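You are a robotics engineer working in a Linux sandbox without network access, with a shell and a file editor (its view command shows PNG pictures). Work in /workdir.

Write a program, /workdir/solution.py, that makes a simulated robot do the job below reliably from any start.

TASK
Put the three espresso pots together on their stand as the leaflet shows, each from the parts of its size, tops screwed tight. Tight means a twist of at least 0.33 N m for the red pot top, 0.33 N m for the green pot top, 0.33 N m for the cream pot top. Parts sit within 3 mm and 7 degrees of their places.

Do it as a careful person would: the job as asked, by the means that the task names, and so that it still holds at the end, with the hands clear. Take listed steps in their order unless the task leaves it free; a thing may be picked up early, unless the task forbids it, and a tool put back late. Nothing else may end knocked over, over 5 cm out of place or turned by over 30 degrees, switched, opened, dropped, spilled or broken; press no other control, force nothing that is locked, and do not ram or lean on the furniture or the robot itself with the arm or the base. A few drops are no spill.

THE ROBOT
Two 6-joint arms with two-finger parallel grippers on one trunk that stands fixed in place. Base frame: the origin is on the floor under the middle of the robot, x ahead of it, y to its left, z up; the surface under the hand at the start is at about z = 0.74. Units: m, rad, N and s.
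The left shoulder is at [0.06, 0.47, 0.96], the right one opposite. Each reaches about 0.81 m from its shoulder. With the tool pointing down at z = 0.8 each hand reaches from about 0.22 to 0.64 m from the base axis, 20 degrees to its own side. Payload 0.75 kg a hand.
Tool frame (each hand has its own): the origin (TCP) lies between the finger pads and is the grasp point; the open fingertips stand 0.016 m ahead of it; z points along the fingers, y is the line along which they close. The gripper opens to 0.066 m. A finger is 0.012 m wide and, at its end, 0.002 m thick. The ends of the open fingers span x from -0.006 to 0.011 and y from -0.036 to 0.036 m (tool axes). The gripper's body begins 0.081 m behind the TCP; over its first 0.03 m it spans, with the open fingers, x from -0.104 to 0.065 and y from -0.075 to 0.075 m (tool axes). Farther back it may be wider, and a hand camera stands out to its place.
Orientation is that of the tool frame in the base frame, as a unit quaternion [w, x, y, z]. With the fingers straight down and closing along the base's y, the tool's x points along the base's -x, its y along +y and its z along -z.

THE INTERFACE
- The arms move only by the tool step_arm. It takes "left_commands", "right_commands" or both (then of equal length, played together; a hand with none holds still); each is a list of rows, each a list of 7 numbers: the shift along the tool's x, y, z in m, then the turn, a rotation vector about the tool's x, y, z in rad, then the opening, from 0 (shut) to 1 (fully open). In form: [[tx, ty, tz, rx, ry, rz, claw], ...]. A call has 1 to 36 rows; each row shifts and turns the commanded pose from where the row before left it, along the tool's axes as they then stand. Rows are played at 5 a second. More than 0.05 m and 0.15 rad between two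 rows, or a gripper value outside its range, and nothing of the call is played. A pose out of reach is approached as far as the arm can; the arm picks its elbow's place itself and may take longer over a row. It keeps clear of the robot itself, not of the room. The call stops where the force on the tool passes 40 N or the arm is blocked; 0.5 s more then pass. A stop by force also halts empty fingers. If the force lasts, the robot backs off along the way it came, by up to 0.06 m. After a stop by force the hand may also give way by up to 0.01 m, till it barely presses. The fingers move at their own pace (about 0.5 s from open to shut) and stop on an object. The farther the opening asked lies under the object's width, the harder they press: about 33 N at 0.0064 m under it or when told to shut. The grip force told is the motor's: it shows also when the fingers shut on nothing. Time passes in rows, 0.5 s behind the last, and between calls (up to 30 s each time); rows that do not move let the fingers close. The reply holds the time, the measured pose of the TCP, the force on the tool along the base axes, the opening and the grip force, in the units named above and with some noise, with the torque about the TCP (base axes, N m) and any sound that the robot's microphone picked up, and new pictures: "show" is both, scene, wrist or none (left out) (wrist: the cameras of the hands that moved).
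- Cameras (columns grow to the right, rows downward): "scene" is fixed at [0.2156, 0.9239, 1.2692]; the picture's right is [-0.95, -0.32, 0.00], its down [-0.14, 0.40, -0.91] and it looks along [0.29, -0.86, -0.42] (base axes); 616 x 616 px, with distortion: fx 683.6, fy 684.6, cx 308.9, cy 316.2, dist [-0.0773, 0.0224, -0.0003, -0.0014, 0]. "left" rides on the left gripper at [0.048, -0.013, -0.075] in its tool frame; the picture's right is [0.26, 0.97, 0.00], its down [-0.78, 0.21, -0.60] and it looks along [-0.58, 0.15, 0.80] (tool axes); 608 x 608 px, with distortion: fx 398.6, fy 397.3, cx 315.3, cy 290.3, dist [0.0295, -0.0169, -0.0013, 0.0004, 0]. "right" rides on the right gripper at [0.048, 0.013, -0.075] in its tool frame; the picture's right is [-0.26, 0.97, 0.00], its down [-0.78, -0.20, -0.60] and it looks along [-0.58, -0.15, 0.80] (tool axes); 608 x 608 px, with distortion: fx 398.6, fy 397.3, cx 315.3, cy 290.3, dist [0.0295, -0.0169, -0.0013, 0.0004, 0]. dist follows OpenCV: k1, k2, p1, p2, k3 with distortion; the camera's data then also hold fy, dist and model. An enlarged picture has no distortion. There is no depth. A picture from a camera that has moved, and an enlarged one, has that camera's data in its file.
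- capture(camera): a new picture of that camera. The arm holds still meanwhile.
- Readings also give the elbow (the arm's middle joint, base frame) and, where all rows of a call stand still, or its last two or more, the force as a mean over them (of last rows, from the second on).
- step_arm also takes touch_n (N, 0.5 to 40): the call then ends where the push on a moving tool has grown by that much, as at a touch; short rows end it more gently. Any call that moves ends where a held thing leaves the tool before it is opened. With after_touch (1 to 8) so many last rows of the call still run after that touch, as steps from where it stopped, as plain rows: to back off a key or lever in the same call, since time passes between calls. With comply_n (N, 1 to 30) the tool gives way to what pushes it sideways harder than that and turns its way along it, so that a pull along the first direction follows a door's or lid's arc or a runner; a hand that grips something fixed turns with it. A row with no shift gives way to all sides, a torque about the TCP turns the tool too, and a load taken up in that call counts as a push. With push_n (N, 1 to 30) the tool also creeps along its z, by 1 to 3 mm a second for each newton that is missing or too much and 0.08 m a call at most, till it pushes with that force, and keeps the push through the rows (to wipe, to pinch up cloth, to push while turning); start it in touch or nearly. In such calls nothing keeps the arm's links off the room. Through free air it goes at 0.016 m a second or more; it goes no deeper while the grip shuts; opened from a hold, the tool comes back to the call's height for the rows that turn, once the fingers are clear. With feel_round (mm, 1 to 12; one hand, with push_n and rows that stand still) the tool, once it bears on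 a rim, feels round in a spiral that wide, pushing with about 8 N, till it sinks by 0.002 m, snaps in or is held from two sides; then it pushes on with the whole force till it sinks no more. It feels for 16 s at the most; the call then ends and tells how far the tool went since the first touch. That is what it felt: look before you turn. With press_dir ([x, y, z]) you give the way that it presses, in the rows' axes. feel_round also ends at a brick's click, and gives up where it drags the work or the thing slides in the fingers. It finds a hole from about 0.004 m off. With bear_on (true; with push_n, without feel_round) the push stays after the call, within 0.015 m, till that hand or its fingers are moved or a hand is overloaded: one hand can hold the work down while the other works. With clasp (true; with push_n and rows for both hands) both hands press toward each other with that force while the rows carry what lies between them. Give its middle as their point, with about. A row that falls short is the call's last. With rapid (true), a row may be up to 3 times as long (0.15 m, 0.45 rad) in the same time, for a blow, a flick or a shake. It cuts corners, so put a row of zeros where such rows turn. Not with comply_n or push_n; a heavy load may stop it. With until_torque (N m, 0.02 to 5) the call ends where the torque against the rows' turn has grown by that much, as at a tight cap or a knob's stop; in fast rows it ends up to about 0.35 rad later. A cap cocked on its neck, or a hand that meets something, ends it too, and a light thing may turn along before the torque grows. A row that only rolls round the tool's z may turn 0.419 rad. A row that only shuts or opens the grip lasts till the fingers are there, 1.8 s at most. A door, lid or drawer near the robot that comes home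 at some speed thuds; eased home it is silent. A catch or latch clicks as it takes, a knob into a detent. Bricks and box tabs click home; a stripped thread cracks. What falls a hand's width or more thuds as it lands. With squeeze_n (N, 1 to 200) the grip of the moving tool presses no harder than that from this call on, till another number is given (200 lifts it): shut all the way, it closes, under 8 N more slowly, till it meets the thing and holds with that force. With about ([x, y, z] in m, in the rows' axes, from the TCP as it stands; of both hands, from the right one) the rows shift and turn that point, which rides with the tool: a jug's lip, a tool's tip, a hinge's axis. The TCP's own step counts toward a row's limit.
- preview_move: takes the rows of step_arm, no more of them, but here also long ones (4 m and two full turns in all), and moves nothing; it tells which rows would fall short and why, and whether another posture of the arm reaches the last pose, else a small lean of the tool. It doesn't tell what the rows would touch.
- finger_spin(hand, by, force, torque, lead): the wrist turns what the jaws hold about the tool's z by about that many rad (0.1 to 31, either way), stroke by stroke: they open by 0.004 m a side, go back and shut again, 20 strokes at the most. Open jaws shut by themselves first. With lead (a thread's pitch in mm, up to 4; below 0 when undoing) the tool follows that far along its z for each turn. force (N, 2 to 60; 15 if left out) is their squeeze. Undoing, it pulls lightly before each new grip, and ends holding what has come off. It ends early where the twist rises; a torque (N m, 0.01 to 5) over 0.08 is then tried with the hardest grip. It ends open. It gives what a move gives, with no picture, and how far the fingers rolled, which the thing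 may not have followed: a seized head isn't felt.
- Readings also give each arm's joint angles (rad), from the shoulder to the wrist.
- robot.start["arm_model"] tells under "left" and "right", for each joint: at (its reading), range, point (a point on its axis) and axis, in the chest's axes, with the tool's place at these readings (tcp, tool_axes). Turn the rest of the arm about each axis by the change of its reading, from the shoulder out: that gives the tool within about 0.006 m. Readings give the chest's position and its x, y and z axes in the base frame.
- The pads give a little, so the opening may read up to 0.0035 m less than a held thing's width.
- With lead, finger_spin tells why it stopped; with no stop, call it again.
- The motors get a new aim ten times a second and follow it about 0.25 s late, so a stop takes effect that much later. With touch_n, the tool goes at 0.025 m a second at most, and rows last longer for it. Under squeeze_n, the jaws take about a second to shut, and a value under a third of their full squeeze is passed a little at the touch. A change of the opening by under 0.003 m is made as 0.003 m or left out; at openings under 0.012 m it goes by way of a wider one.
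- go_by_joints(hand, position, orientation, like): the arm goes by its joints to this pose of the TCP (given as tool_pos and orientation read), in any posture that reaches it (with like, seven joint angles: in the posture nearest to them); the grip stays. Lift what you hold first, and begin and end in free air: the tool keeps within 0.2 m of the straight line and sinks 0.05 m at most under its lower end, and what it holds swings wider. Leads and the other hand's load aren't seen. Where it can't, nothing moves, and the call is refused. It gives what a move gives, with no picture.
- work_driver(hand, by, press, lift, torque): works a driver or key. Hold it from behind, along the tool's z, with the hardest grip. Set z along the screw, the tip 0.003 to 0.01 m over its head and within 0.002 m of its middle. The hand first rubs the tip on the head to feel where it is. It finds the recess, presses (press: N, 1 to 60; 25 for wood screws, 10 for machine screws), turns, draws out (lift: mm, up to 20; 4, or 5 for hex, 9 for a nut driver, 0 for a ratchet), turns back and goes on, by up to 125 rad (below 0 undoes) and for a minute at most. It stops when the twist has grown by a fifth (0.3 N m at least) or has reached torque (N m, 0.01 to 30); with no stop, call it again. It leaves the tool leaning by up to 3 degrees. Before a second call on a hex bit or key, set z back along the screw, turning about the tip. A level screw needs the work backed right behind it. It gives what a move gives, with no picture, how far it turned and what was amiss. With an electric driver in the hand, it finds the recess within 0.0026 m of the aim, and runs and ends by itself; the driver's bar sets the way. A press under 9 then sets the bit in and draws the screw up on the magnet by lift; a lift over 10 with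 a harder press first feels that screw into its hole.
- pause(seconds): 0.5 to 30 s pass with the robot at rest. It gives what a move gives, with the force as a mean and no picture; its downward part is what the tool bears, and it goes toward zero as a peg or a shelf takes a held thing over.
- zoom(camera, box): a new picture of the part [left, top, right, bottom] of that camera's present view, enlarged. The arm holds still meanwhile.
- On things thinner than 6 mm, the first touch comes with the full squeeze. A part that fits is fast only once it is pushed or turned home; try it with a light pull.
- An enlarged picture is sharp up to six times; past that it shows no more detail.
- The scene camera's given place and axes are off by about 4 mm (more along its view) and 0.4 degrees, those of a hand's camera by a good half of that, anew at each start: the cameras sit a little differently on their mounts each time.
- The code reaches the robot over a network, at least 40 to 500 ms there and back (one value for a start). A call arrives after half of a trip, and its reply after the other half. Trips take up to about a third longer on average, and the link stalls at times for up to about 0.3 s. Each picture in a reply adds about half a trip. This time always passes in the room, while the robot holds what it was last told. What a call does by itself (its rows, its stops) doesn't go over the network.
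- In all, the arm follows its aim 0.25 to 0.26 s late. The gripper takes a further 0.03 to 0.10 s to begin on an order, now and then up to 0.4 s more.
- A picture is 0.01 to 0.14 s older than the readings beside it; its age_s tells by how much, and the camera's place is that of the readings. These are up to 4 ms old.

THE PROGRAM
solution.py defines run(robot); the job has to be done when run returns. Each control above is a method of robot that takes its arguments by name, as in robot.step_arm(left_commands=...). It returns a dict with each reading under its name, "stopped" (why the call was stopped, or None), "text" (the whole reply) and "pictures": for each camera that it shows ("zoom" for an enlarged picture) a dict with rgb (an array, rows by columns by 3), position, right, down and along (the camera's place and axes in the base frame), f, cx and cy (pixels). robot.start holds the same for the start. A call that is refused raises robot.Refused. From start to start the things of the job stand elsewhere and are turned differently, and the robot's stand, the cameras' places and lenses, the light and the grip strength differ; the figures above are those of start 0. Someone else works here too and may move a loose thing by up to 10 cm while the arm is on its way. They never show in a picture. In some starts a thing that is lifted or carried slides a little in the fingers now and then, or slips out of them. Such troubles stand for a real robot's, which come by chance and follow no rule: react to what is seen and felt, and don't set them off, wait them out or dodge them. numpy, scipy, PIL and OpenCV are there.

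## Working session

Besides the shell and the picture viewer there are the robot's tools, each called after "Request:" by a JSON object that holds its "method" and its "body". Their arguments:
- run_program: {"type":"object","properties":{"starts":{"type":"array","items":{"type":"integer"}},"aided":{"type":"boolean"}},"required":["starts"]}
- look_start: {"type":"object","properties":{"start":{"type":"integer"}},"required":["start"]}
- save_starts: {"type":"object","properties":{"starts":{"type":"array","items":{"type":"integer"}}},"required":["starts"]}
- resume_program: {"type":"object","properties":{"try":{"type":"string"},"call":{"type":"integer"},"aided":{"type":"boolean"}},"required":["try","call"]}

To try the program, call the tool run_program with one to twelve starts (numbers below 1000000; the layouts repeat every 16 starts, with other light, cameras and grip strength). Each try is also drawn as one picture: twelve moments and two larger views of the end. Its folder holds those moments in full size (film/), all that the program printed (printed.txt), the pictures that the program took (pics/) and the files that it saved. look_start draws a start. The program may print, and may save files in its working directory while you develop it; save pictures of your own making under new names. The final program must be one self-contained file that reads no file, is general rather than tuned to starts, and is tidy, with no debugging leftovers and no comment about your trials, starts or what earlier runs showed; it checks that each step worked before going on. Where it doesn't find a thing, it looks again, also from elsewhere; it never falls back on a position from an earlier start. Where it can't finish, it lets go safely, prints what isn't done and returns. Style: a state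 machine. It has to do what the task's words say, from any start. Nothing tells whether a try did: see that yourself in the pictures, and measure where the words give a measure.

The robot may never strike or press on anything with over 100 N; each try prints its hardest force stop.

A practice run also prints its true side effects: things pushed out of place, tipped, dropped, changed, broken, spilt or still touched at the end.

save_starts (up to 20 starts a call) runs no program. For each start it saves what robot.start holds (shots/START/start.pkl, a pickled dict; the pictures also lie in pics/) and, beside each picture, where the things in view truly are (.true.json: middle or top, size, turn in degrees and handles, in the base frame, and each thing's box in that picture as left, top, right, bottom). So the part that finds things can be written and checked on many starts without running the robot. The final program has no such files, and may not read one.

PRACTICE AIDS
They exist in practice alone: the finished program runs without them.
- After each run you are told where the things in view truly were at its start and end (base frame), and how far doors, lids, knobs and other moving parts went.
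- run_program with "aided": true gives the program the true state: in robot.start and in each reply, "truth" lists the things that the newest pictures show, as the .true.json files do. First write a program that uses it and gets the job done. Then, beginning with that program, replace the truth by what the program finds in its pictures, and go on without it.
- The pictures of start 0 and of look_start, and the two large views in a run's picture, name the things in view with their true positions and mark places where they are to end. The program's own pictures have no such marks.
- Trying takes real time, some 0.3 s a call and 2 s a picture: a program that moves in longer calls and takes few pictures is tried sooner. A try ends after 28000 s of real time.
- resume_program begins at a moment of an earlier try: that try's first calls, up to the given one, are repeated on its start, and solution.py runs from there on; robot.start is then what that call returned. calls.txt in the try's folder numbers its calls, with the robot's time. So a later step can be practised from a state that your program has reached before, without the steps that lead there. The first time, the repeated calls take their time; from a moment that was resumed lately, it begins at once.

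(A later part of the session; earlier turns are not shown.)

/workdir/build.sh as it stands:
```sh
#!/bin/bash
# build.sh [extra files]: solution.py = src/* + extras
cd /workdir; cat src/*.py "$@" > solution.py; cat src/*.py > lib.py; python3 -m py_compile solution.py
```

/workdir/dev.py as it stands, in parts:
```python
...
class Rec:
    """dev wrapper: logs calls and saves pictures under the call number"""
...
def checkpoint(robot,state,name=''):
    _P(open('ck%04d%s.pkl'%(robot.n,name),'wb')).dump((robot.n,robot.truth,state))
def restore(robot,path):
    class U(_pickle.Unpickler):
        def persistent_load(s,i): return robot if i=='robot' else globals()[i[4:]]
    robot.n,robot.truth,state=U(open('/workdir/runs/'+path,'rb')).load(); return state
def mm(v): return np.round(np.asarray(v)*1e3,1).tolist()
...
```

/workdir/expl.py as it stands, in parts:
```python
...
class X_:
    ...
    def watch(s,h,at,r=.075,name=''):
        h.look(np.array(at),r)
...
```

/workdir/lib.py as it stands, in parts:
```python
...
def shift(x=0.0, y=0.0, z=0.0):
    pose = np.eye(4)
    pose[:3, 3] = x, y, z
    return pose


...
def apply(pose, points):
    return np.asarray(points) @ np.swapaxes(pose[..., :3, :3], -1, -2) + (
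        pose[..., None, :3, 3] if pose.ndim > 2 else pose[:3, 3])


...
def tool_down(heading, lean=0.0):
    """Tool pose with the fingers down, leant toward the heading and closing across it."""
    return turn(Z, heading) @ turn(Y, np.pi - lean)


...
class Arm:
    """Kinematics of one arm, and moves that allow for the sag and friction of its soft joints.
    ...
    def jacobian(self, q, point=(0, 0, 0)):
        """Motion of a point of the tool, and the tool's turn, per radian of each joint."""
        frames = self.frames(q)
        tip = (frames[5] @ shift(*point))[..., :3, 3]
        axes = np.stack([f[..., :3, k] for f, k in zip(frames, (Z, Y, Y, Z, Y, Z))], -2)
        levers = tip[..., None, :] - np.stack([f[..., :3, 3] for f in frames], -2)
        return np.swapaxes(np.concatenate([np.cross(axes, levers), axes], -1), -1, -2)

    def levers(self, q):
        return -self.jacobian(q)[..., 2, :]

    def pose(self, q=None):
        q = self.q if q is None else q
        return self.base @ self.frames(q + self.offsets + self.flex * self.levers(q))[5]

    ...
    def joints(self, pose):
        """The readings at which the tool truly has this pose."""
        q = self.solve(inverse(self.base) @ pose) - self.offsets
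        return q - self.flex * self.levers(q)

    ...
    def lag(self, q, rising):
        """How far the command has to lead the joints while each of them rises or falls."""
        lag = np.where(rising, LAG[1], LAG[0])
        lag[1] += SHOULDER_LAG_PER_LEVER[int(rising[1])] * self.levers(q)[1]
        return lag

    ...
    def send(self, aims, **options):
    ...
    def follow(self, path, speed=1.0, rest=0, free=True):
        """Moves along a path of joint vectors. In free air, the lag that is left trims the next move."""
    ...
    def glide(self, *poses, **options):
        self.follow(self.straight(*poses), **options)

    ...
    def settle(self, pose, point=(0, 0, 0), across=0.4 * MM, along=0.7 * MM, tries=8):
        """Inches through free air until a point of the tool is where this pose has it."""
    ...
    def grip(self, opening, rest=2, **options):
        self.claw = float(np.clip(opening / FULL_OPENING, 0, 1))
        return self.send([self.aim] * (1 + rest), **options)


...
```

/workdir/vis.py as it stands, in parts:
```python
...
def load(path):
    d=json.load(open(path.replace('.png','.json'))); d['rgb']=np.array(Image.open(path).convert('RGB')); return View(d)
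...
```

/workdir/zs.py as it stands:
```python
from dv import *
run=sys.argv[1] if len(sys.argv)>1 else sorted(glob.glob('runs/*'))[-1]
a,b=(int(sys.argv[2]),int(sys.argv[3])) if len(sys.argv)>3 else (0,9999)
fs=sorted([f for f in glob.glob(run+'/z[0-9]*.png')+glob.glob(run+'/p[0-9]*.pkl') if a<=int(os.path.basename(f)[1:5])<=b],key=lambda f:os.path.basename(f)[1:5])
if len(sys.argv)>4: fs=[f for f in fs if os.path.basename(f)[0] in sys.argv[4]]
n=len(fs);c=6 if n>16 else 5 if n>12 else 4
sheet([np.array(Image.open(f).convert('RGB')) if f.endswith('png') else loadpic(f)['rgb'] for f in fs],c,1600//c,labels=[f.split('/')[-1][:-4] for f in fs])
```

Request:
{"method": "resume_program", "body": {"try": "021_start0", "call": 382}}

```text
start 0: the program ran to its end; ended at 511 s after 24 calls; force stops 0; side effects: pot small top is still touched; picture: runs/023_start0/film.png
truly, at the start (base frame, m): pot stand middle [0.471, -0.042, 0.749], turned -71.0 degrees; small pot boiler middle [0.518, 0.223, 0.773], turned -152.0 degrees; small coffee basket middle [0.712, -0.334, 0.763], turned -54.0 degrees; small gasket middle [0.459, -0.348, 0.757], turned -91.0 degrees; small filter disc middle [0.377, -0.434, 0.757], turned -91.0 degrees; red pot lid middle [0.564, -0.542, 0.756], turned -92.0 degrees; medium pot boiler middle [0.761, 0.249, 0.769], turned 99.0 degrees; medium coffee basket middle [0.712, -0.418, 0.767], turned 77.0 degrees; medium gasket middle [0.457, -0.436, 0.757], turned -91.0 degrees; medium filter disc middle [0.38, -0.258, 0.757], turned -91.0 degrees; green pot lid middle [0.414, -0.554, 0.756], turned 140.0 degrees; large pot boiler middle [0.358, 0.27, 0.781], turned -4.0 degrees; large coffee basket middle [0.755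, -0.571, 0.771], turned 111.0 degrees; large gasket middle [0.46, -0.26, 0.757], turned -91.0 degrees; large filter disc middle [0.379, -0.346, 0.757], turned -91.0 degrees; cream pot lid middle [0.541, -0.349, 0.764], turned -91.0 degrees
truly, at the end (base frame, m): pot stand middle [0.471, -0.042, 0.749], turned -71.0 degrees; small pot boiler middle [0.396, 0.006, 0.778], turned -177.0 degrees; medium pot boiler middle [0.761, 0.249, 0.769], turned 99.0 degrees; medium coffee basket middle [0.712, -0.418, 0.767], turned 77.0 degrees; medium filter disc middle [0.381, -0.258, 0.757], turned -91.0 degrees; large pot boiler middle [0.524, -0.025, 0.785], turned -52.0 degrees; large coffee basket middle [0.524, -0.025, 0.791], turned -178.0 degrees; large gasket middle [0.524, -0.025, 0.821], turned -112.0 degrees; large filter disc middle [0.524, -0.025, 0.822], turned -123.0 degrees; cream pot lid middle [0.541, -0.349, 0.764], turned -91.0 degrees; red pot top middle [0.389, 0.01, 0.83], turned 147.0 degrees; green pot top middle [0.498, 0.347, 0.783], turned 90.0 degrees; cream pot top middle [0.611, 0.392, 0.787], turned -68.0 degrees; funnel board middle [0.501, -0.349, 0.765], turned -91.0 degrees; boiler board middle [0.506, 0.283, 0.744], turned -90.0 degrees; espresso pot set leaflet middle [0.811, -0.073, 0.873], turned -90.0 degrees
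top 0.42383325275357076 [405.6, 8.0, 799.5] 0.21809525794815215 164.38202649740228 boiler [405.4, 6.8, 752.8]
q6 -2.8025400005479972
in 392 tcp [405.5, 9.7, 860.6] q6 -2.80 F [-1.4, 2.8, 3.9] T [0.37, 0.14, -0.02] op 24.5 0.1  []
spread 394 tcp [405.2, 9.6, 860.3] q6 -2.80 F [-9.2, 11.7, 2.5] T [-0.17, -0.28, 0.0] op 31.7 0.1  []
press 4 396 tcp [405.2, 9.6, 860.3] q6 -2.80 F [-5.8, 7.0, 6.7] T [0.3, 0.1, 0.03] op 31.7 0.0  []
    e [-1.9, 7.7, -13.7, -2.5, -4.8, -0.1] dq [0.0, 0.0, 0.0, 0.0, 0.0, 0.0] tilt [-0.7, -0.9, -1.6]
press 8 397 tcp [405.4, 9.4, 860.4] q6 -2.80 F [-10.5, 14.1, 8.4] T [0.5, 0.24, 0.0] op 31.7 0.1  []
    e [-2.0, 9.9, -4.3, -2.5, -15.6, -0.1] dq [0.1, 0.7, -1.6, 0.0, 0.0, 0.0] tilt [-1.4, -1.4, -1.5]
press 12 398 tcp [405.8, 9.0, 860.1] q6 -2.80 F [-1.2, 1.0, 15.6] T [0.74, 0.51, 0.03] op 31.9 0.0  []
    e [-2.0, 13.1, 2.0, -2.5, -22.3, -0.1] dq [0.1, 0.6, -0.4, 0.0, -3.8, 0.0] tilt [-3.6, -3.1, -1.5]
press 16 400 tcp [406.1, 8.3, 860.1] q6 -2.80 F [6.3, -9.2, 21.1] T [0.59, 0.52, 0.04] op 31.9 0.0  []
    e [-2.4, 18.9, 4.2, -0.6, -24.4, 1.9] dq [0.5, -1.8, 4.4, -1.8, -12.1, -2.0] tilt [-9.5, -5.2, 1.1]
press 20 401 tcp [406.1, 7.5, 860.4] q6 -2.80 F [4.7, -6.8, 24.6] T [0.61, 0.59, 0.05] op 31.9 0.0  []
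    e [-2.3, 26.8, 3.4, 1.4, -25.1, 1.9] dq [0.4, -6.2, 11.9, -3.9, -21.6, -2.0] tilt [-15.9, -7.4, 1.3]
press 24 402 tcp [406.7, 6.5, 860.5] q6 -2.80 F [1.6, -1.8, 26.0] T [0.56, 0.63, 0.0] op 32.1 0.2  []
    e [-2.4, 31.0, 9.1, 2.4, -28.9, 1.9] dq [0.5, -6.7, 12.4, -4.8, -27.8, -2.0] tilt [-21.3, -10.2, 1.5]
press 28 404 tcp [406.7, 5.6, 860.7] q6 -2.80 F [4.5, -6.0, 30.0] T [0.54, 0.69, 0.01] op 32.1 0.1  []
    e [-1.6, 41.3, 3.3, 2.6, -24.2, 1.9] dq [-0.3, -13.1, 24.1, -5.1, -42.4, -2.0] tilt [-28.9, -15.6, 0.8]
press 32 405 tcp [406.9, 4.8, 861.1] q6 -2.80 F [5.1, -6.0, 33.6] T [0.51, 0.73, -0.01] op 32.1 0.1  []
    e [-0.9, 49.6, 2.1, 2.5, -24.3, 1.9] dq [-1.0, -17.2, 31.0, -5.0, -51.9, -2.0] tilt [-34.4, -19.8, 0.2]
```

```bash
cd /workdir; cat > tq.py <<'EOF'
import sys,json,pickle
from lib import *
np.set_printoptions(precision=2,suppress=True,linewidth=200)
class R: start=pickle.load(open('shots/0/start.pkl','rb'))
run=sys.argv[1]; a0,a1=int(sys.argv[2]),int(sys.argv[3])
L={l['n']:l for l in map(json.loads,open('runs/%s/log.jsonl'%run))}
for n,side,k,q0,q,aim,*_ in map(json.loads,open('runs/%s/lag.jsonl'%run)):
    if a0<=n<=a1:
        a=Arm(R,side); r=L[n]; J=a.jacobian(np.array(q))
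        print(n,'e',(np.array(aim)-q)*1e3,'dq',(np.array(q)-q0)*1e3,'tau',J.T@np.r_[r[side+'_force'],r[side+'_wrist_torque']])
print(np.array(q),J)
EOF
python3 tq.py 023_start0 383 420; python3 zs.py runs/023_start0
```

```text
383 e [-3.89 -0.11 -3.83 -0.38 -7.04 -1.71] dq [-0.12  0.22  1.49 -0.04  1.34  7.  ] tau [ 0.17 -3.   -0.51  0.05  1.13  0.04]
384 e [ -3.2  -16.98 -18.44   0.39   2.04   1.53] dq [   0.5   -10.9  -183.21    0.18  210.38    0.  ] tau [0.13 2.84 4.   0.07 2.89 0.06]
387 e [ -1.47  -7.32  -8.51   0.86  -3.73 -11.56] dq [    1.67    11.34   -13.35    -3.47    32.94 -2861.  ] tau [ 0.09  0.4   1.82 -0.01  2.    0.03]
388 e [ -1.5    2.45 -29.55   1.93   5.98  -7.73] dq [  0.37  -9.91 112.65   2.13 -99.41 -10.  ] tau [ 0.44 -2.59 -2.82  0.11 -1.44  0.03]
389 e [ -1.45   5.28 -29.94   1.95   1.66  -4.73] dq [ -0.05   0.49   0.39  -0.02 -11.85  -3.  ] tau [-0.37 -1.13 -0.06 -0.16  0.8   0.02]
390 e [ -1.89   3.43 -28.44   1.79   3.17   1.27] dq [ 0.44  4.67 -1.51  0.15 -6.25  1.  ] tau [ 0.1   2.18  4.8  -0.04  4.11 -0.06]
391 e [ -2.39   8.38 -24.86   1.15   7.38  -0.13] dq [  0.23   9.69  37.87   0.08 -47.56   4.  ] tau [-0.14 -2.94 -2.18  0.02 -0.5   0.03]
392 e [ -2.31   6.99 -24.88  -2.61   8.66  -0.13] dq [-0.09  5.79  0.02 -0.03 -1.29  0.  ] tau [ 0.3  -1.52 -0.03  0.22  1.02  0.02]
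394 e [ -1.9    5.04 -21.98  -2.47   6.1   -0.13] dq [-0.41  1.95 -2.9  -0.14  2.57  0.  ] tau [-0.2  -0.23  2.48  0.05  2.68 -0.  ]
396 e [ -1.9    7.71 -13.7   -2.47  -4.85  -0.13] dq [0. 0. 0. 0. 0. 0.] tau [-0.22 -2.58  0.49  0.01  2.16 -0.03]
397 e [ -1.96   9.87  -4.29  -2.49 -15.63  -0.12] dq [ 0.06  0.74 -1.57  0.02  0.04  0.  ] tau [ 0.02 -2.44  2.24  0.11  4.11 -0.  ]
398 e [ -1.99  13.12   2.    -2.5  -22.33  -0.12] dq [ 0.03 -0.13  1.15  0.01 -3.85  0.  ] tau [-0.17 -7.78 -3.29 -0.04  1.3  -0.03]
400 e [ -2.39  18.88   4.17  -0.64 -24.37   1.89] dq [ 0.4  -2.43  4.87 -1.86 -8.33 -2.  ] tau [ -0.22 -12.29  -8.03  -0.16  -1.33  -0.04]
401 e [ -2.28  26.84   3.41   1.4  -25.11   1.89] dq [-0.12 -4.43  7.41 -2.04 -9.45  0.  ] tau [ -0.12 -13.94  -8.35  -0.18  -0.71  -0.05]
402 e [ -2.36  30.99   9.14   2.37 -28.95   1.9 ] dq [ 0.09 -0.42  0.55 -0.97 -6.17  0.  ] tau [  0.12 -14.19  -7.42  -0.14   0.42  -0.  ]
404 e [ -1.61  41.33   3.32   2.63 -24.16   1.91] dq [ -0.75  -6.41  11.73  -0.26 -14.63   0.  ] tau [  0.02 -16.98  -9.85  -0.25  -0.63  -0.01]
405 e [ -0.94  49.58   2.06   2.51 -24.28   1.91] dq [-0.67 -4.14  6.82  0.12 -9.56  0.  ] tau [  0.28 -19.09 -11.05  -0.2   -0.74   0.01]
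[-0.93  0.9   0.81 -0.    1.43 -2.8 ] [[ 0.46 -0.06 -0.14  0.16 -0.12  0.  ]
 [ 0.34  0.08  0.19  0.12  0.16  0.  ]
 [-0.   -0.57 -0.3  -0.   -0.    0.  ]
 [ 0.    0.8   0.8   0.59  0.8  -0.  ]
 [ 0.    0.6   0.6  -0.79  0.6  -0.  ]
 [ 1.    0.    0.   -0.13 -0.   -1.  ]]
```

View /workdir/v/a.png

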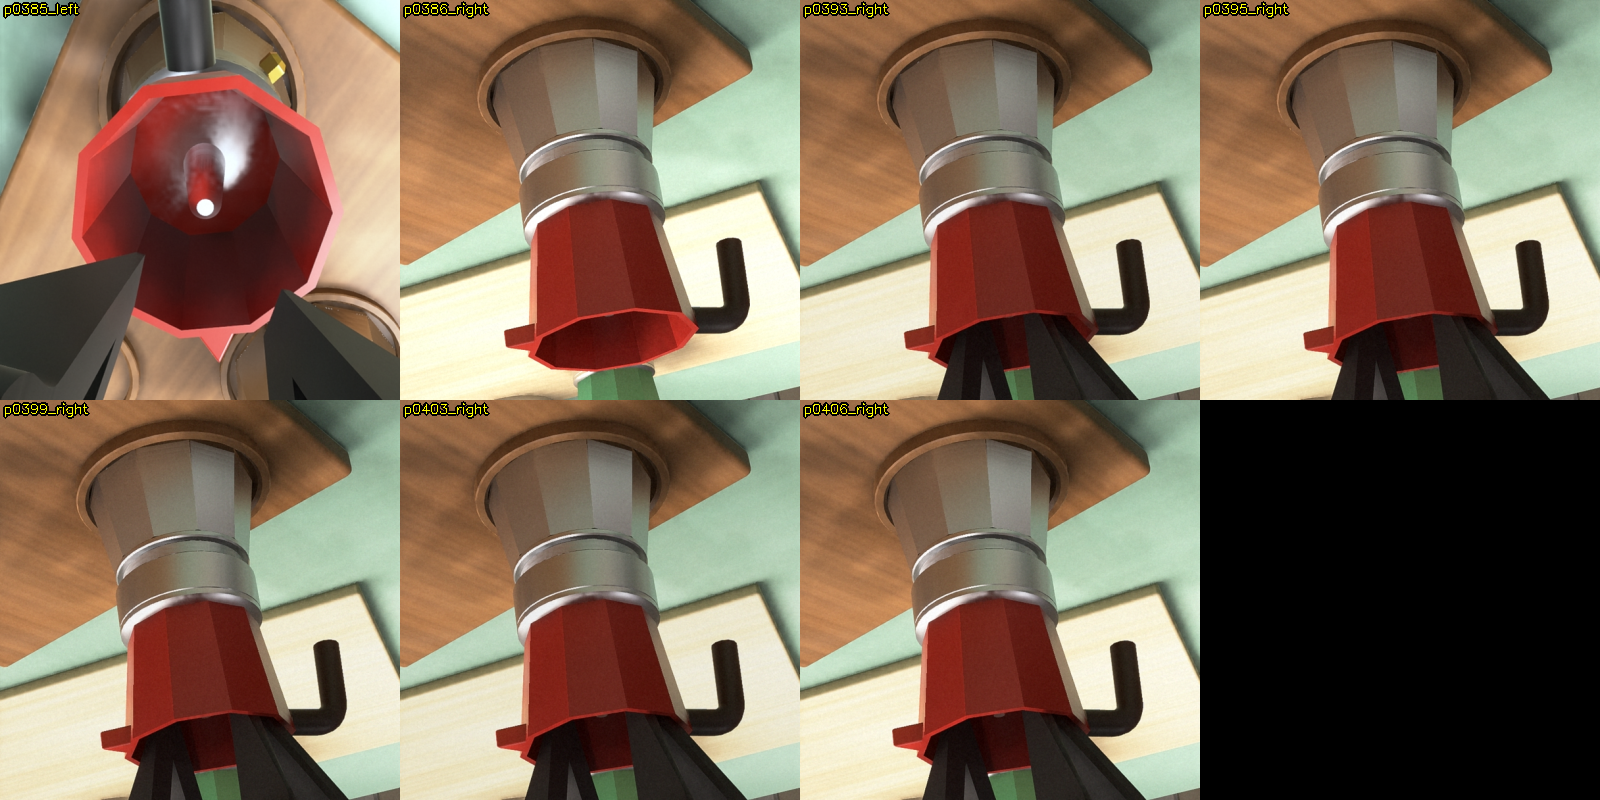

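```bash
cd /workdir; ls runs/023_start0/ck*; cat > exp.py <<'EOF'
def run(robot):
    robot=Rec(robot); s=restore(robot,'023_start0/ck0395.pkl'); robot.scene=s.scene
    P=s.parts; h,o=s.hands
    b=P['top',0]; bo=P['boiler',0]; c=bo.pose[:3,3]
    q0=h.q.copy(); a0=h.aim.copy(); lev=h.levers(q0)
    def rep(t):
        r=h.reply; print(t,robot.n,mm(h.pose()[:3,3]),'e',mm(h.aim-h.q),'dq',mm((h.q-q0)[:5]),'q6 %.2f'%h.q[5],'Fz',r['left_force'][2],'Tz',r['left_wrist_torque'][2],'op',mm(h.opening))
    for F in(10,20,28):
        a=a0+np.array([0,1,1,0,0,0])*lev*F/400; h.send([a]*3); rep('press')
    s.watch(o,c+[0,0,.06])
    try:
        for k in range(11):
            aims=[h.aim+np.array([0,0,0,0,0,.125*j]) for j in(1,2,3,4)]
            h.send(aims+aims[-1:]*2); rep('turn'); s.watch(o,c+[0,0,.06])
    except Trouble as e: print(e)
    s.a0=a0; s.q0=q0; checkpoint(robot,s)
EOF
./build.sh dev.py expl.py exp.py; python3 mock.py 023_start0 395 | cut -c1-200 | tail -2
```

```text
runs/023_start0/ck0395.pkl
runs/023_start0/ck0406.pkl
turn 418 [399.6, 17.3, 831.8] e [-2.0, 5.3, -22.8, -2.5, 6.7, -0.1] dq [0.1, 39.3, 21.2, 0.0, -0.6] q6 2.20 Fz 0 Tz 0 op 66.0
turn 420 [399.6, 17.3, 831.8] e [-2.0, 5.3, -22.8, -2.5, 6.7, -0.1] dq [0.1, 39.3, 21.2, 0.0, -0.6] q6 2.70 Fz 0 Tz 0 op 66.0
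```

Request:
{"method": "resume_program", "body": {"try": "023_start0", "call": 395}}

```text
start 0: the program ran to its end; ended at 529 s after 26 calls; force stops 0; side effects: pot small top is still touched; picture: runs/024_start0/film.png
truly, at the start (base frame, m): pot stand middle [0.471, -0.042, 0.749], turned -71.0 degrees; small pot boiler middle [0.518, 0.223, 0.773], turned -152.0 degrees; small coffee basket middle [0.712, -0.334, 0.763], turned -54.0 degrees; small gasket middle [0.459, -0.348, 0.757], turned -91.0 degrees; small filter disc middle [0.377, -0.434, 0.757], turned -91.0 degrees; red pot lid middle [0.564, -0.542, 0.756], turned -92.0 degrees; medium pot boiler middle [0.761, 0.249, 0.769], turned 99.0 degrees; medium coffee basket middle [0.712, -0.418, 0.767], turned 77.0 degrees; medium gasket middle [0.457, -0.436, 0.757], turned -91.0 degrees; medium filter disc middle [0.38, -0.258, 0.757], turned -91.0 degrees; green pot lid middle [0.414, -0.554, 0.756], turned 140.0 degrees; large pot boiler middle [0.358, 0.27, 0.781], turned -4.0 degrees; large coffee basket middle [0.755, -0.571, 0.771], turned 111.0 degrees; large gasket middle [0.46, -0.26, 0.757], turned -91.0 degrees; large filter disc middle [0.379, -0.346, 0.757], turned -91.0 degrees; cream pot lid middle [0.541, -0.349, 0.764], turned -91.0 degrees
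truly, at the end (base frame, m): pot stand middle [0.47, -0.041, 0.749], turned -71.0 degrees; small pot boiler middle [0.395, 0.01, 0.777], turned 178.0 degrees; red pot lid middle [0.564, -0.542, 0.756], turned -92.0 degrees; medium pot boiler middle [0.761, 0.249, 0.769], turned 99.0 degrees; medium coffee basket middle [0.712, -0.418, 0.767], turned 77.0 degrees; medium filter disc middle [0.381, -0.258, 0.757], turned -91.0 degrees; green pot lid middle [0.414, -0.554, 0.756], turned 140.0 degrees; large pot boiler middle [0.523, -0.024, 0.785], turned -52.0 degrees; large coffee basket middle [0.524, -0.024, 0.791], turned -178.0 degrees; large gasket middle [0.524, -0.024, 0.821], turned -113.0 degrees; large filter disc middle [0.524, -0.025, 0.822], turned -123.0 degrees; cream pot lid middle [0.541, -0.349, 0.764], turned -91.0 degrees; red pot top middle [0.386, 0.008, 0.827], turned -168.0 degrees; green pot top middle [0.498, 0.347, 0.783], turned 90.0 degrees; cream pot top middle [0.611, 0.392, 0.787], turned -68.0 degrees; funnel board middle [0.501, -0.349, 0.765], turned -91.0 degrees
press 396 [405.2, 9.7, 860.3] e [-2.6, 18.2, -13.1, -0.7, 4.2, -0.1] dq [0.7, 0.9, -1.6, -1.8, 1.9] q6 -2.80 Fz 6.9 Tz 0.02 op 31.7
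press 397 [405.3, 9.8, 860.1] e [-2.2, 30.9, -3.6, -2.6, 2.2, -0.1] dq [0.3, 2.4, -3.9, 0.1, 3.9] q6 -2.80 Fz 19.8 Tz 0.01 op 31.9
press 398 [405.5, 9.6, 860.1] e [-2.2, 39.6, 7.4, -2.6, -1.4, -0.1] dq [0.3, 5.0, -9.0, 0.1, 7.5] q6 -2.80 Fz 17.2 Tz -0.05 op 31.9
turn 400 [406.4, 10.3, 859.9] e [-4.3, 41.0, 3.8, -2.6, 2.2, 7.9] dq [2.4, 3.6, -5.4, 0.1, 3.9] q6 -2.31 Fz 22.1 Tz 0.08 op 31.9
turn 402 [406.9, 10.1, 859.7] e [-4.6, 39.4, 6.2, -2.7, 2.6, 8.9] dq [2.7, 5.2, -7.9, 0.2, 3.5] q6 -1.81 Fz 19.1 Tz 0.09 op 31.9
turn 404 [407.2, 9.7, 859.6] e [-5.5, 37.7, 9.0, -0.3, 2.2, -1.1] dq [3.6, 6.9, -10.7, -2.1, 3.9] q6 -1.30 Fz 17.2 Tz 0.07 op 31.9
turn 406 [406.6, 9.6, 859.6] e [-4.4, 38.4, 7.7, -0.6, 2.5, 6.9] dq [2.5, 6.2, -9.3, -1.8, 3.6] q6 -0.81 Fz 21.8 Tz 0.07 op 32.1
turn 408 [406.3, 9.0, 859.5] e [-4.1, 39.0, 6.4, 1.5, 4.9, 2.9] dq [2.2, 5.5, -8.0, -3.9, 1.2] q6 -0.30 Fz 17.6 Tz 0.05 op 32.1
turn 410 [405.4, 8.3, 859.4] e [-2.2, 36.5, 10.8, 1.4, 1.2, 6.9] dq [0.3, 8.1, -12.4, -3.9, 4.9] q6 0.19 Fz 16.2 Tz 0.09 op 32.1
turn 412 [404.7, 7.7, 859.3] e [-0.6, 36.1, 11.4, 1.7, 1.0, 3.9] dq [-1.3, 8.5, -13.0, -4.1, 5.1] q6 0.69 Fz 18.6 Tz 0.07 op 32.1
turn 414 [404.0, 7.7, 858.9] e [-0.0, 35.6, 11.0, 2.8, -0.2, 4.9] dq [-1.9, 9.0, -12.6, -5.3, 6.3] q6 1.19 Fz 18.1 Tz 0.07 op 32.1
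turn 416 [403.6, 7.9, 858.8] e [0.5, 31.1, 19.3, 2.3, -9.7, 3.9] dq [-2.4, 13.5, -20.9, -4.8, 15.8] q6 1.70 Fz 16.3 Tz 0.07 op 32.3
turn 418 [403.8, 8.6, 858.4] e [-0.4, 32.6, 15.0, 1.7, -7.7, 9.9] dq [-1.5, 12.0, -16.7, -4.2, 13.8] q6 2.19 Fz 25.2 Tz 0.12 op 32.3
turn 420 [403.7, 9.8, 858.2] e [-1.2, 39.8, 0.5, 1.4, 0.7, 7.9] dq [-0.7, 4.8, -2.1, -3.9, 5.4] q6 2.69 Fz 25.1 Tz 0.09 op 32.5
```

```bash
cd /workdir; python3 zs.py runs/024_start0; ls runs/024_start0/ck*
```

```text
runs/024_start0/ck0421.pkl
```

View /workdir/v/a.png

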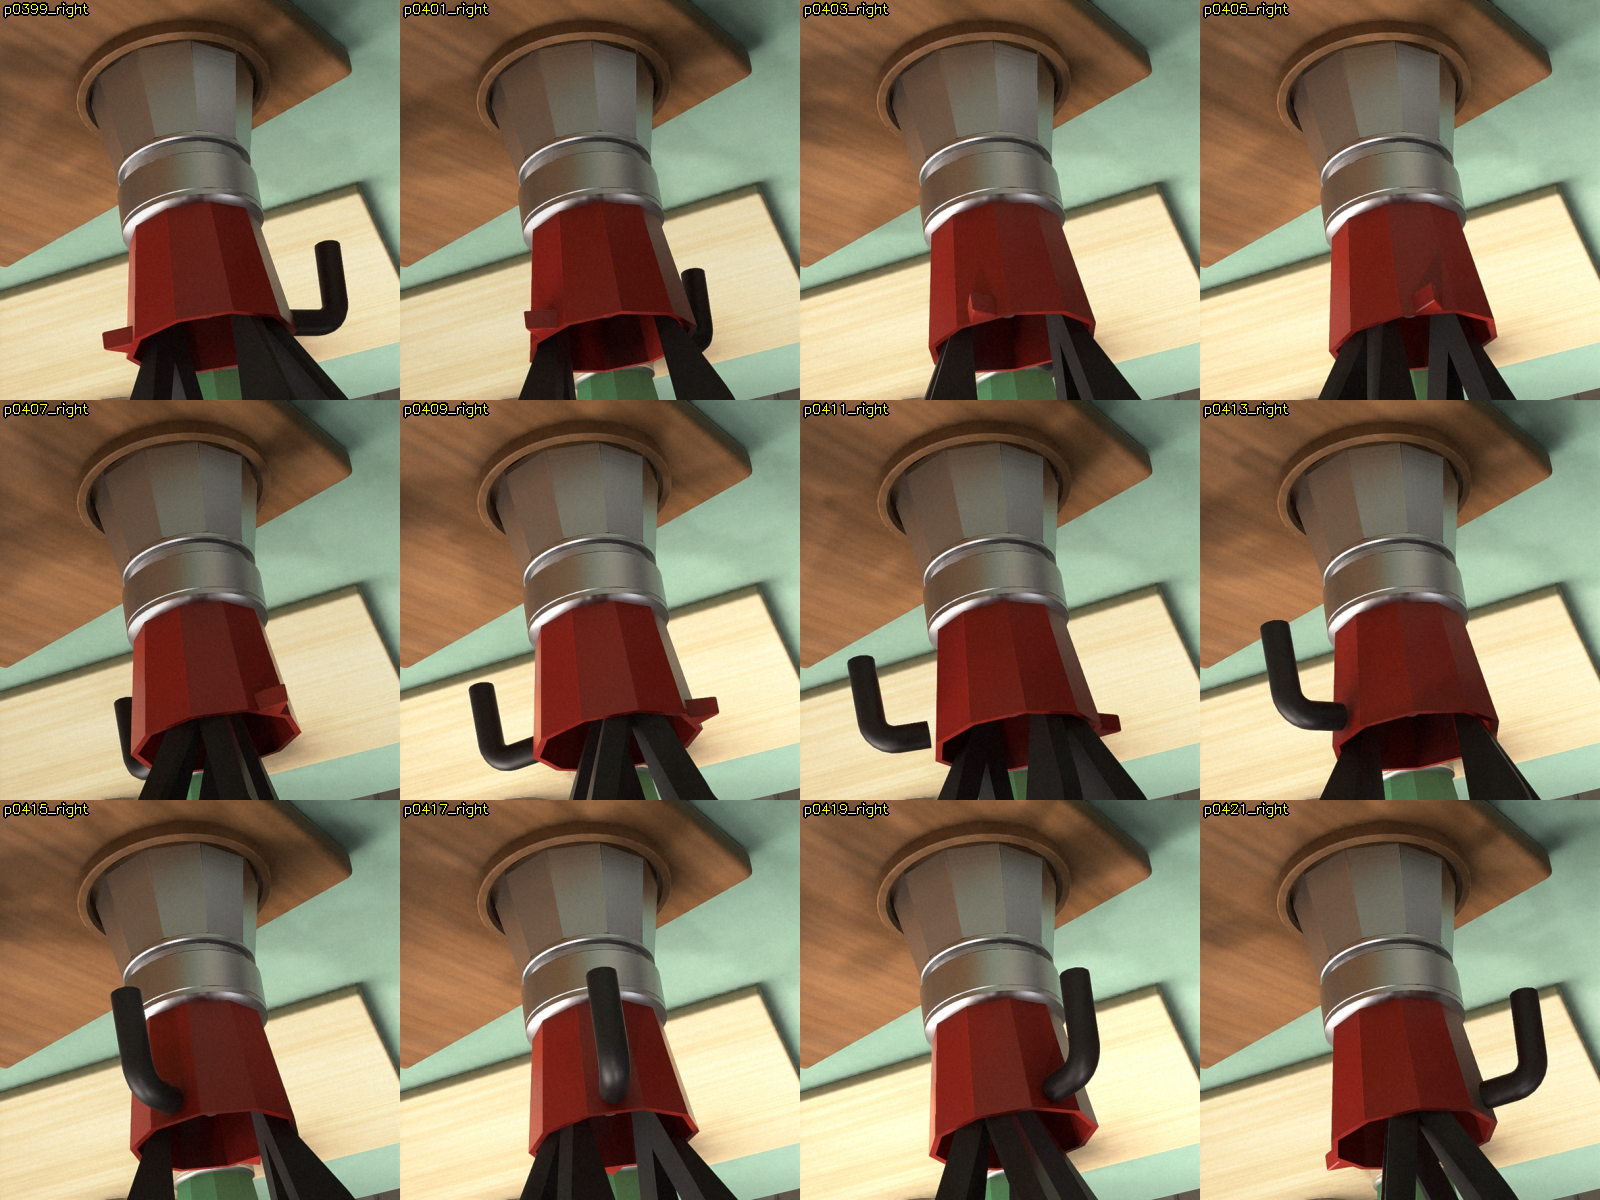

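```bash
cd /workdir; cat > exp.py <<'EOF'
def run(robot):
    robot=Rec(robot); s=restore(robot,'024_start0/ck0421.pkl'); robot.scene=s.scene
    P=s.parts; h,o=s.hands
    b=P['top',0]; bo=P['boiler',0]; c=bo.pose[:3,3]
    q0=s.q0; lev=h.levers(q0)
    def rep(t):
        r=h.reply; print(t,robot.n,mm(h.pose()[:3,3]),'e',mm(h.aim-h.q),'q6 %.2f'%h.q[5],'Fz',r['left_force'][2],'Tz',r['left_wrist_torque'][2],'op',mm(h.opening))
    a=s.a0.copy(); a[5]=h.q[5]; h.send([a]*3); rep('relieved')
    h.grip(.022,rest=1); T=h.pose(); h.glide(shift(z=.05)@T,speed=.4)
    G=shift(*apply(b.pose,[0,0,.060]))@tool_down(np.arctan2(-T[0,1],T[1,1])+9*np.pi/5,0)@shift(x=-.002)
    h.follow(np.linspace(h.q,h.joints(shift(z=.05)@G),10)); h.glide(shift(z=.025)@G,speed=.3); h.settle(shift(z=.02)@G,(.002,0,0),across=.0007,along=.002)
    h.glide(G,speed=.2); h.settle(G,(.002,0,0),across=.0007,along=.001); rep('in'); s.watch(o,c+[0,0,.06])
    h.grip(.066,rest=2); rep('spread')
    s.a0=a0=h.aim.copy(); s.q0=h.q.copy(); checkpoint(robot,s)
    for F in(10,20,30,36):
        a=a0+np.array([0,1,.8,0,0,0])*lev*F/400; h.send([a]*3); rep('press')
    s.watch(o,c+[0,0,.06])
    try:
        for k in range(22):
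            aims=[h.aim+np.array([0,0,0,0,0,.125*j]) for j in(1,2)]
            h.send(aims+aims[-1:]*2); rep('turn')
            if k%2: s.watch(o,c+[0,0,.06])
    except Trouble as e: print(e)
    checkpoint(robot,s)
EOF
./build.sh dev.py expl.py exp.py; python3 mock.py 024_start0 421 | cut -c1-200 | tail -2
```

```text
turn 475 [398.4, 17.7, 824.2] e [-1.2, 39.6, 0.9, 1.9, 0.5, 7.7] q6 2.28 Fz 0 Tz 0 op 66.0
turn 476 [398.4, 17.7, 824.2] e [-1.2, 39.6, 0.9, 1.9, 0.5, 7.7] q6 2.53 Fz 0 Tz 0 op 66.0
```

Request:
{"method": "resume_program", "body": {"try": "024_start0", "call": 421}}

```text
start 0: the program ran to its end; ended at 604 s after 57 calls; force stops 0; side effects: pot small top is still touched; picture: runs/025_start0/film.png
truly, at the start (base frame, m): pot stand middle [0.471, -0.042, 0.749], turned -71.0 degrees; small pot boiler middle [0.518, 0.223, 0.773], turned -152.0 degrees; small coffee basket middle [0.712, -0.334, 0.763], turned -54.0 degrees; small gasket middle [0.459, -0.348, 0.757], turned -91.0 degrees; small filter disc middle [0.377, -0.434, 0.757], turned -91.0 degrees; red pot lid middle [0.564, -0.542, 0.756], turned -92.0 degrees; medium pot boiler middle [0.761, 0.249, 0.769], turned 99.0 degrees; medium coffee basket middle [0.712, -0.418, 0.767], turned 77.0 degrees; medium gasket middle [0.457, -0.436, 0.757], turned -91.0 degrees; medium filter disc middle [0.38, -0.258, 0.757], turned -91.0 degrees; green pot lid middle [0.414, -0.554, 0.756], turned 140.0 degrees; large pot boiler middle [0.358, 0.27, 0.781], turned -4.0 degrees; large coffee basket middle [0.755, -0.571, 0.771], turned 111.0 degrees; large gasket middle [0.46, -0.26, 0.757], turned -91.0 degrees; large filter disc middle [0.379, -0.346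, 0.757], turned -91.0 degrees; cream pot lid middle [0.541, -0.349, 0.764], turned -91.0 degrees
truly, at the end (base frame, m): pot stand middle [0.47, -0.041, 0.749], turned -71.0 degrees; small pot boiler middle [0.395, 0.011, 0.777], turned 172.0 degrees; red pot lid middle [0.564, -0.542, 0.756], turned -92.0 degrees; medium pot boiler middle [0.761, 0.249, 0.769], turned 99.0 degrees; medium coffee basket middle [0.712, -0.418, 0.767], turned 77.0 degrees; medium gasket middle [0.457, -0.436, 0.757], turned -91.0 degrees; medium filter disc middle [0.381, -0.258, 0.757], turned -91.0 degrees; green pot lid middle [0.414, -0.554, 0.756], turned 140.0 degrees; large pot boiler middle [0.523, -0.024, 0.785], turned -52.0 degrees; large coffee basket middle [0.523, -0.024, 0.791], turned -178.0 degrees; large gasket middle [0.523, -0.023, 0.821], turned -113.0 degrees; large filter disc middle [0.524, -0.024, 0.822], turned -123.0 degrees; cream pot lid middle [0.541, -0.349, 0.764], turned -91.0 degrees; red pot top middle [0.39, 0.003, 0.825], turned -123.0 degrees; green pot top middle [0.498, 0.347, 0.783], turned 90.0 degrees; cream pot top middle [0.611, 0.392, 0.787], turned -68.0 degrees
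1, -1.8] q6 -2.96 Fz 10.5 Tz -0.03 op 34.0
press 442 [404.7, 9.7, 859.9] e [-1.4, 27.5, -5.0, 0.1, 3.0, -1.8] q6 -2.96 Fz 12.8 Tz 0.0 op 34.0
press 443 [404.7, 9.8, 859.9] e [-1.6, 42.3, -0.3, 0.1, 3.5, -1.8] q6 -2.96 Fz 18.7 Tz -0.04 op 34.0
press 444 [404.9, 9.7, 859.6] e [-1.7, 50.4, 2.8, 0.0, 5.3, -1.8] q6 -2.96 Fz 26.9 Tz 0.03 op 34.2
turn 446 [405.2, 10.0, 859.6] e [-2.4, 51.0, 1.7, 0.1, 5.9, 12.2] q6 -2.73 Fz 25.5 Tz 0.05 op 34.2
turn 447 [405.6, 10.3, 859.7] e [-3.3, 51.1, 1.8, -0.2, 6.0, 6.2] q6 -2.47 Fz 25.0 Tz 0.04 op 34.2
turn 449 [405.9, 10.2, 859.7] e [-3.6, 50.4, 3.2, -0.3, 5.8, 8.2] q6 -2.22 Fz 20.7 Tz 0.04 op 34.2
turn 450 [406.1, 10.3, 859.5] e [-3.9, 50.1, 3.2, -0.4, 6.0, 12.2] q6 -1.98 Fz 23.7 Tz 0.12 op 34.4
turn 452 [406.4, 10.4, 859.4] e [-4.5, 50.7, 1.6, 0.1, 8.1, 12.2] q6 -1.73 Fz 27.1 Tz 0.09 op 34.4
turn 453 [406.3, 10.3, 859.4] e [-4.4, 51.4, 0.3, 0.1, 9.4, 11.2] q6 -1.48 Fz 25.6 Tz 0.07 op 34.4
turn 455 [406.3, 10.3, 859.5] e [-4.3, 53.7, -3.9, 0.2, 13.1, 9.2] q6 -1.22 Fz 19.7 Tz 0.11 op 34.4
turn 456 [406.3, 10.1, 859.2] e [-4.4, 51.3, -0.2, 1.1, 10.9, 6.2] q6 -0.97 Fz 22.9 Tz 0.12 op 34.4
turn 458 [406.0, 9.7, 859.2] e [-3.5, 47.8, 6.5, 0.7, 5.9, 9.2] q6 -0.72 Fz 21.8 Tz 0.07 op 34.4
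turn 459 [405.8, 9.5, 859.0] e [-3.1, 49.2, 3.3, 0.9, 9.0, 11.2] q6 -0.47 Fz 20.5 Tz 0.12 op 34.4
turn 461 [405.7, 9.5, 859.0] e [-2.9, 52.8, -3.7, 0.9, 14.7, 9.2] q6 -0.22 Fz 27.8 Tz 0.05 op 34.4
turn 462 [405.4, 9.1, 859.1] e [-1.7, 49.3, 3.3, 0.0, 9.0, 12.2] q6 0.02 Fz 19.0 Tz 0.11 op 34.4
turn 464 [404.8, 9.0, 858.8] e [-0.9, 49.1, 2.9, 0.3, 8.6, 8.2] q6 0.28 Fz 27.2 Tz 0.09 op 34.6
turn 465 [404.4, 8.8, 858.7] e [0.0, 52.5, -4.1, -0.1, 14.4, 12.2] q6 0.52 Fz 25.1 Tz 0.08 op 34.6
turn 467 [404.1, 8.2, 858.8] e [1.7, 50.0, 1.1, -2.2, 10.9, 11.2] q6 0.78 Fz 19.5 Tz 0.08 op 34.6
turn 468 [403.9, 8.2, 858.6] e [2.0, 50.7, -1.0, -2.1, 12.5, 10.2] q6 1.03 Fz 26.0 Tz 0.07 op 34.6
turn 470 [403.4, 8.3, 858.2] e [1.9, 50.6, -2.3, -0.1, 12.1, 12.2] q6 1.27 Fz 27.0 Tz 0.07 op 34.6
turn 471 [403.3, 8.4, 858.2] e [2.0, 49.1, 0.8, -0.1, 8.6, 9.2] q6 1.53 Fz 25.1 Tz 0.07 op 34.6
turn 473 [403.1, 8.6, 858.2] e [2.1, 49.1, 0.7, -0.1, 7.4, 11.2] q6 1.77 Fz 22.0 Tz 0.06 op 34.6
turn 474 [403.1, 8.8, 858.1] e [1.8, 49.1, 0.3, -0.2, 7.0, 6.2] q6 2.03 Fz 24.7 Tz 0.09 op 34.6
turn 476 [403.2, 9.0, 858.3] e [1.5, 49.1, 1.0, -0.3, 5.8, 7.2] q6 2.28 Fz 25.1 Tz 0.12 op 34.6
turn 477 [403.4, 9.3, 858.3] e [0.7, 49.2, 0.7, 0.2, 5.4, 11.2] q6 2.52 Fz 21.9 Tz 0.12 op 34.6
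```

```bash
cd /workdir; ls runs/025_start0/ck*; sed -i "s#024_start0/ck0421#025_start0/ck0478#; s/\[0,0,.060\]/[0,0,.058]/; s/for F in(10,20,30,36)/for F in(20,36)/" exp.py; ./build.sh dev.py expl.py exp.py; python3 mock.py 025_start0 478 | cut -c1-200 | tail -1
```

```text
runs/025_start0/ck0440.pkl
runs/025_start0/ck0478.pkl
relieved 479 [408.7, 2.3, 894.0] e [0.9, 50.4, -1.7, -0.6, 6.6, 11.4] q6 2.51 Fz 0 Tz 0 op 66.0Traceback (most recent call last):
  File "/workdir/mock.py", line 35, in <module>
    runpy.run_path('/workdir/solution.py')['run'](Mock(pickle.load(open('/workdir/shots/0/start.pkl','rb')),r))
    ~~~~~~~~~~~~~~~~~~~~~~~~~~~~~~~~~~~~~~~~~~~~~^^^^^^^^^^^^^^^^^^^^^^^^^^^^^^^^^^^^^^^^^^^^^^^^^^^^^^^^^^^^^^
  File "/workdir/solution.py", line 885, in run
    h.follow(np.linspace(h.q,h.joints(shift(z=.05)@G),10)); h.glide(shift(z=.025)@G,speed=.3); h.settle(shift(z=.02)@G,(.002,0,0),across=.0007,along=.002)
    ~~~~~~~~^^^^^^^^^^^^^^^^^^^^^^^^^^^^^^^^^^^^^^^^^^^^^^
  File "/workdir/solution.py", line 229, in follow
    raise Trouble(f"a pose is out of the {self.side} arm's reach")
<run_path>.Trouble: a pose is out of the left arm's reach
```

Request:
{"method": "resume_program", "body": {"try": "025_start0", "call": 478}}

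```text
start 0: the program crashed; ended at 608 s after 3 calls; force stops 0; side effects: none; picture: runs/026_start0/film.png
truly, at the start (base frame, m): pot stand middle [0.471, -0.042, 0.749], turned -71.0 degrees; small pot boiler middle [0.518, 0.223, 0.773], turned -152.0 degrees; small coffee basket middle [0.712, -0.334, 0.763], turned -54.0 degrees; small gasket middle [0.459, -0.348, 0.757], turned -91.0 degrees; small filter disc middle [0.377, -0.434, 0.757], turned -91.0 degrees; red pot lid middle [0.564, -0.542, 0.756], turned -92.0 degrees; medium pot boiler middle [0.761, 0.249, 0.769], turned 99.0 degrees; medium coffee basket middle [0.712, -0.418, 0.767], turned 77.0 degrees; medium gasket middle [0.457, -0.436, 0.757], turned -91.0 degrees; medium filter disc middle [0.38, -0.258, 0.757], turned -91.0 degrees; green pot lid middle [0.414, -0.554, 0.756], turned 140.0 degrees; large pot boiler middle [0.358, 0.27, 0.781], turned -4.0 degrees; large coffee basket middle [0.755, -0.571, 0.771], turned 111.0 degrees; large gasket middle [0.46, -0.26, 0.757], turned -91.0 degrees; large filter disc middle [0.379, -0.346, 0.757], turned -91.0 degrees; cream pot lid middle [0.541, -0.349, 0.764], turned -91.0 degrees
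truly, at the end (base frame, m): pot stand middle [0.47, -0.041, 0.749], turned -71.0 degrees; small pot boiler middle [0.395, 0.011, 0.777], turned 172.0 degrees; red pot lid middle [0.564, -0.542, 0.756], turned -92.0 degrees; medium pot boiler middle [0.761, 0.249, 0.769], turned 99.0 degrees; medium coffee basket middle [0.712, -0.418, 0.767], turned 77.0 degrees; medium gasket middle [0.457, -0.436, 0.757], turned -91.0 degrees; medium filter disc middle [0.381, -0.258, 0.757], turned -91.0 degrees; green pot lid middle [0.414, -0.554, 0.756], turned 140.0 degrees; large pot boiler middle [0.523, -0.024, 0.785], turned -52.0 degrees; large coffee basket middle [0.523, -0.024, 0.791], turned -178.0 degrees; large gasket middle [0.523, -0.023, 0.821], turned -113.0 degrees; large filter disc middle [0.524, -0.024, 0.822], turned -123.0 degrees; cream pot lid middle [0.541, -0.349, 0.764], turned -91.0 degrees; red pot top middle [0.39, 0.003, 0.825], turned -123.0 degrees; green pot top middle [0.498, 0.347, 0.783], turned 90.0 degrees; cream pot top middle [0.611, 0.392, 0.787], turned -68.0 degrees
relieved 479 [403.1, 9.3, 858.1] e [0.9, -1.3, -21.6, 1.2, 5.9, -2.0] q6 2.53 Fz 7.5 Tz -0.06 op 34.6
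Traceback (most recent call last):
  File "solution.py", line 885, in run
    h.follow(np.linspace(h.q,h.joints(shift(z=.05)@G),10)); h.glide(shift(z=.025)@G,speed=.3); h.settle(shift(z=.02)@G,(.002,0,0),across=.0007,along=.002)
    ~~~~~~~~^^^^^^^^^^^^^^^^^^^^^^^^^^^^^^^^^^^^^^^^^^^^^^
  File "solution.py", line 229, in follow
    raise Trouble(f"a pose is out of the {self.side} arm's reach")
<run_path>.Trouble: a pose is out of the left arm's reach
```

```bash
cd /workdir; sed -i "s#+9\*np.pi/5#+8*np.pi/5#; s/range(22)/range(20)/" exp.py; ./build.sh dev.py expl.py exp.py; python3 mock.py 025_start0 478 | cut -c1-200 | tail -1
```

```text
turn 521 [398.7, 18.9, 822.3] e [0.7, 48.1, 3.0, 0.9, 4.2, 11.0] q6 2.49 Fz 0 Tz 0 op 66.0
```

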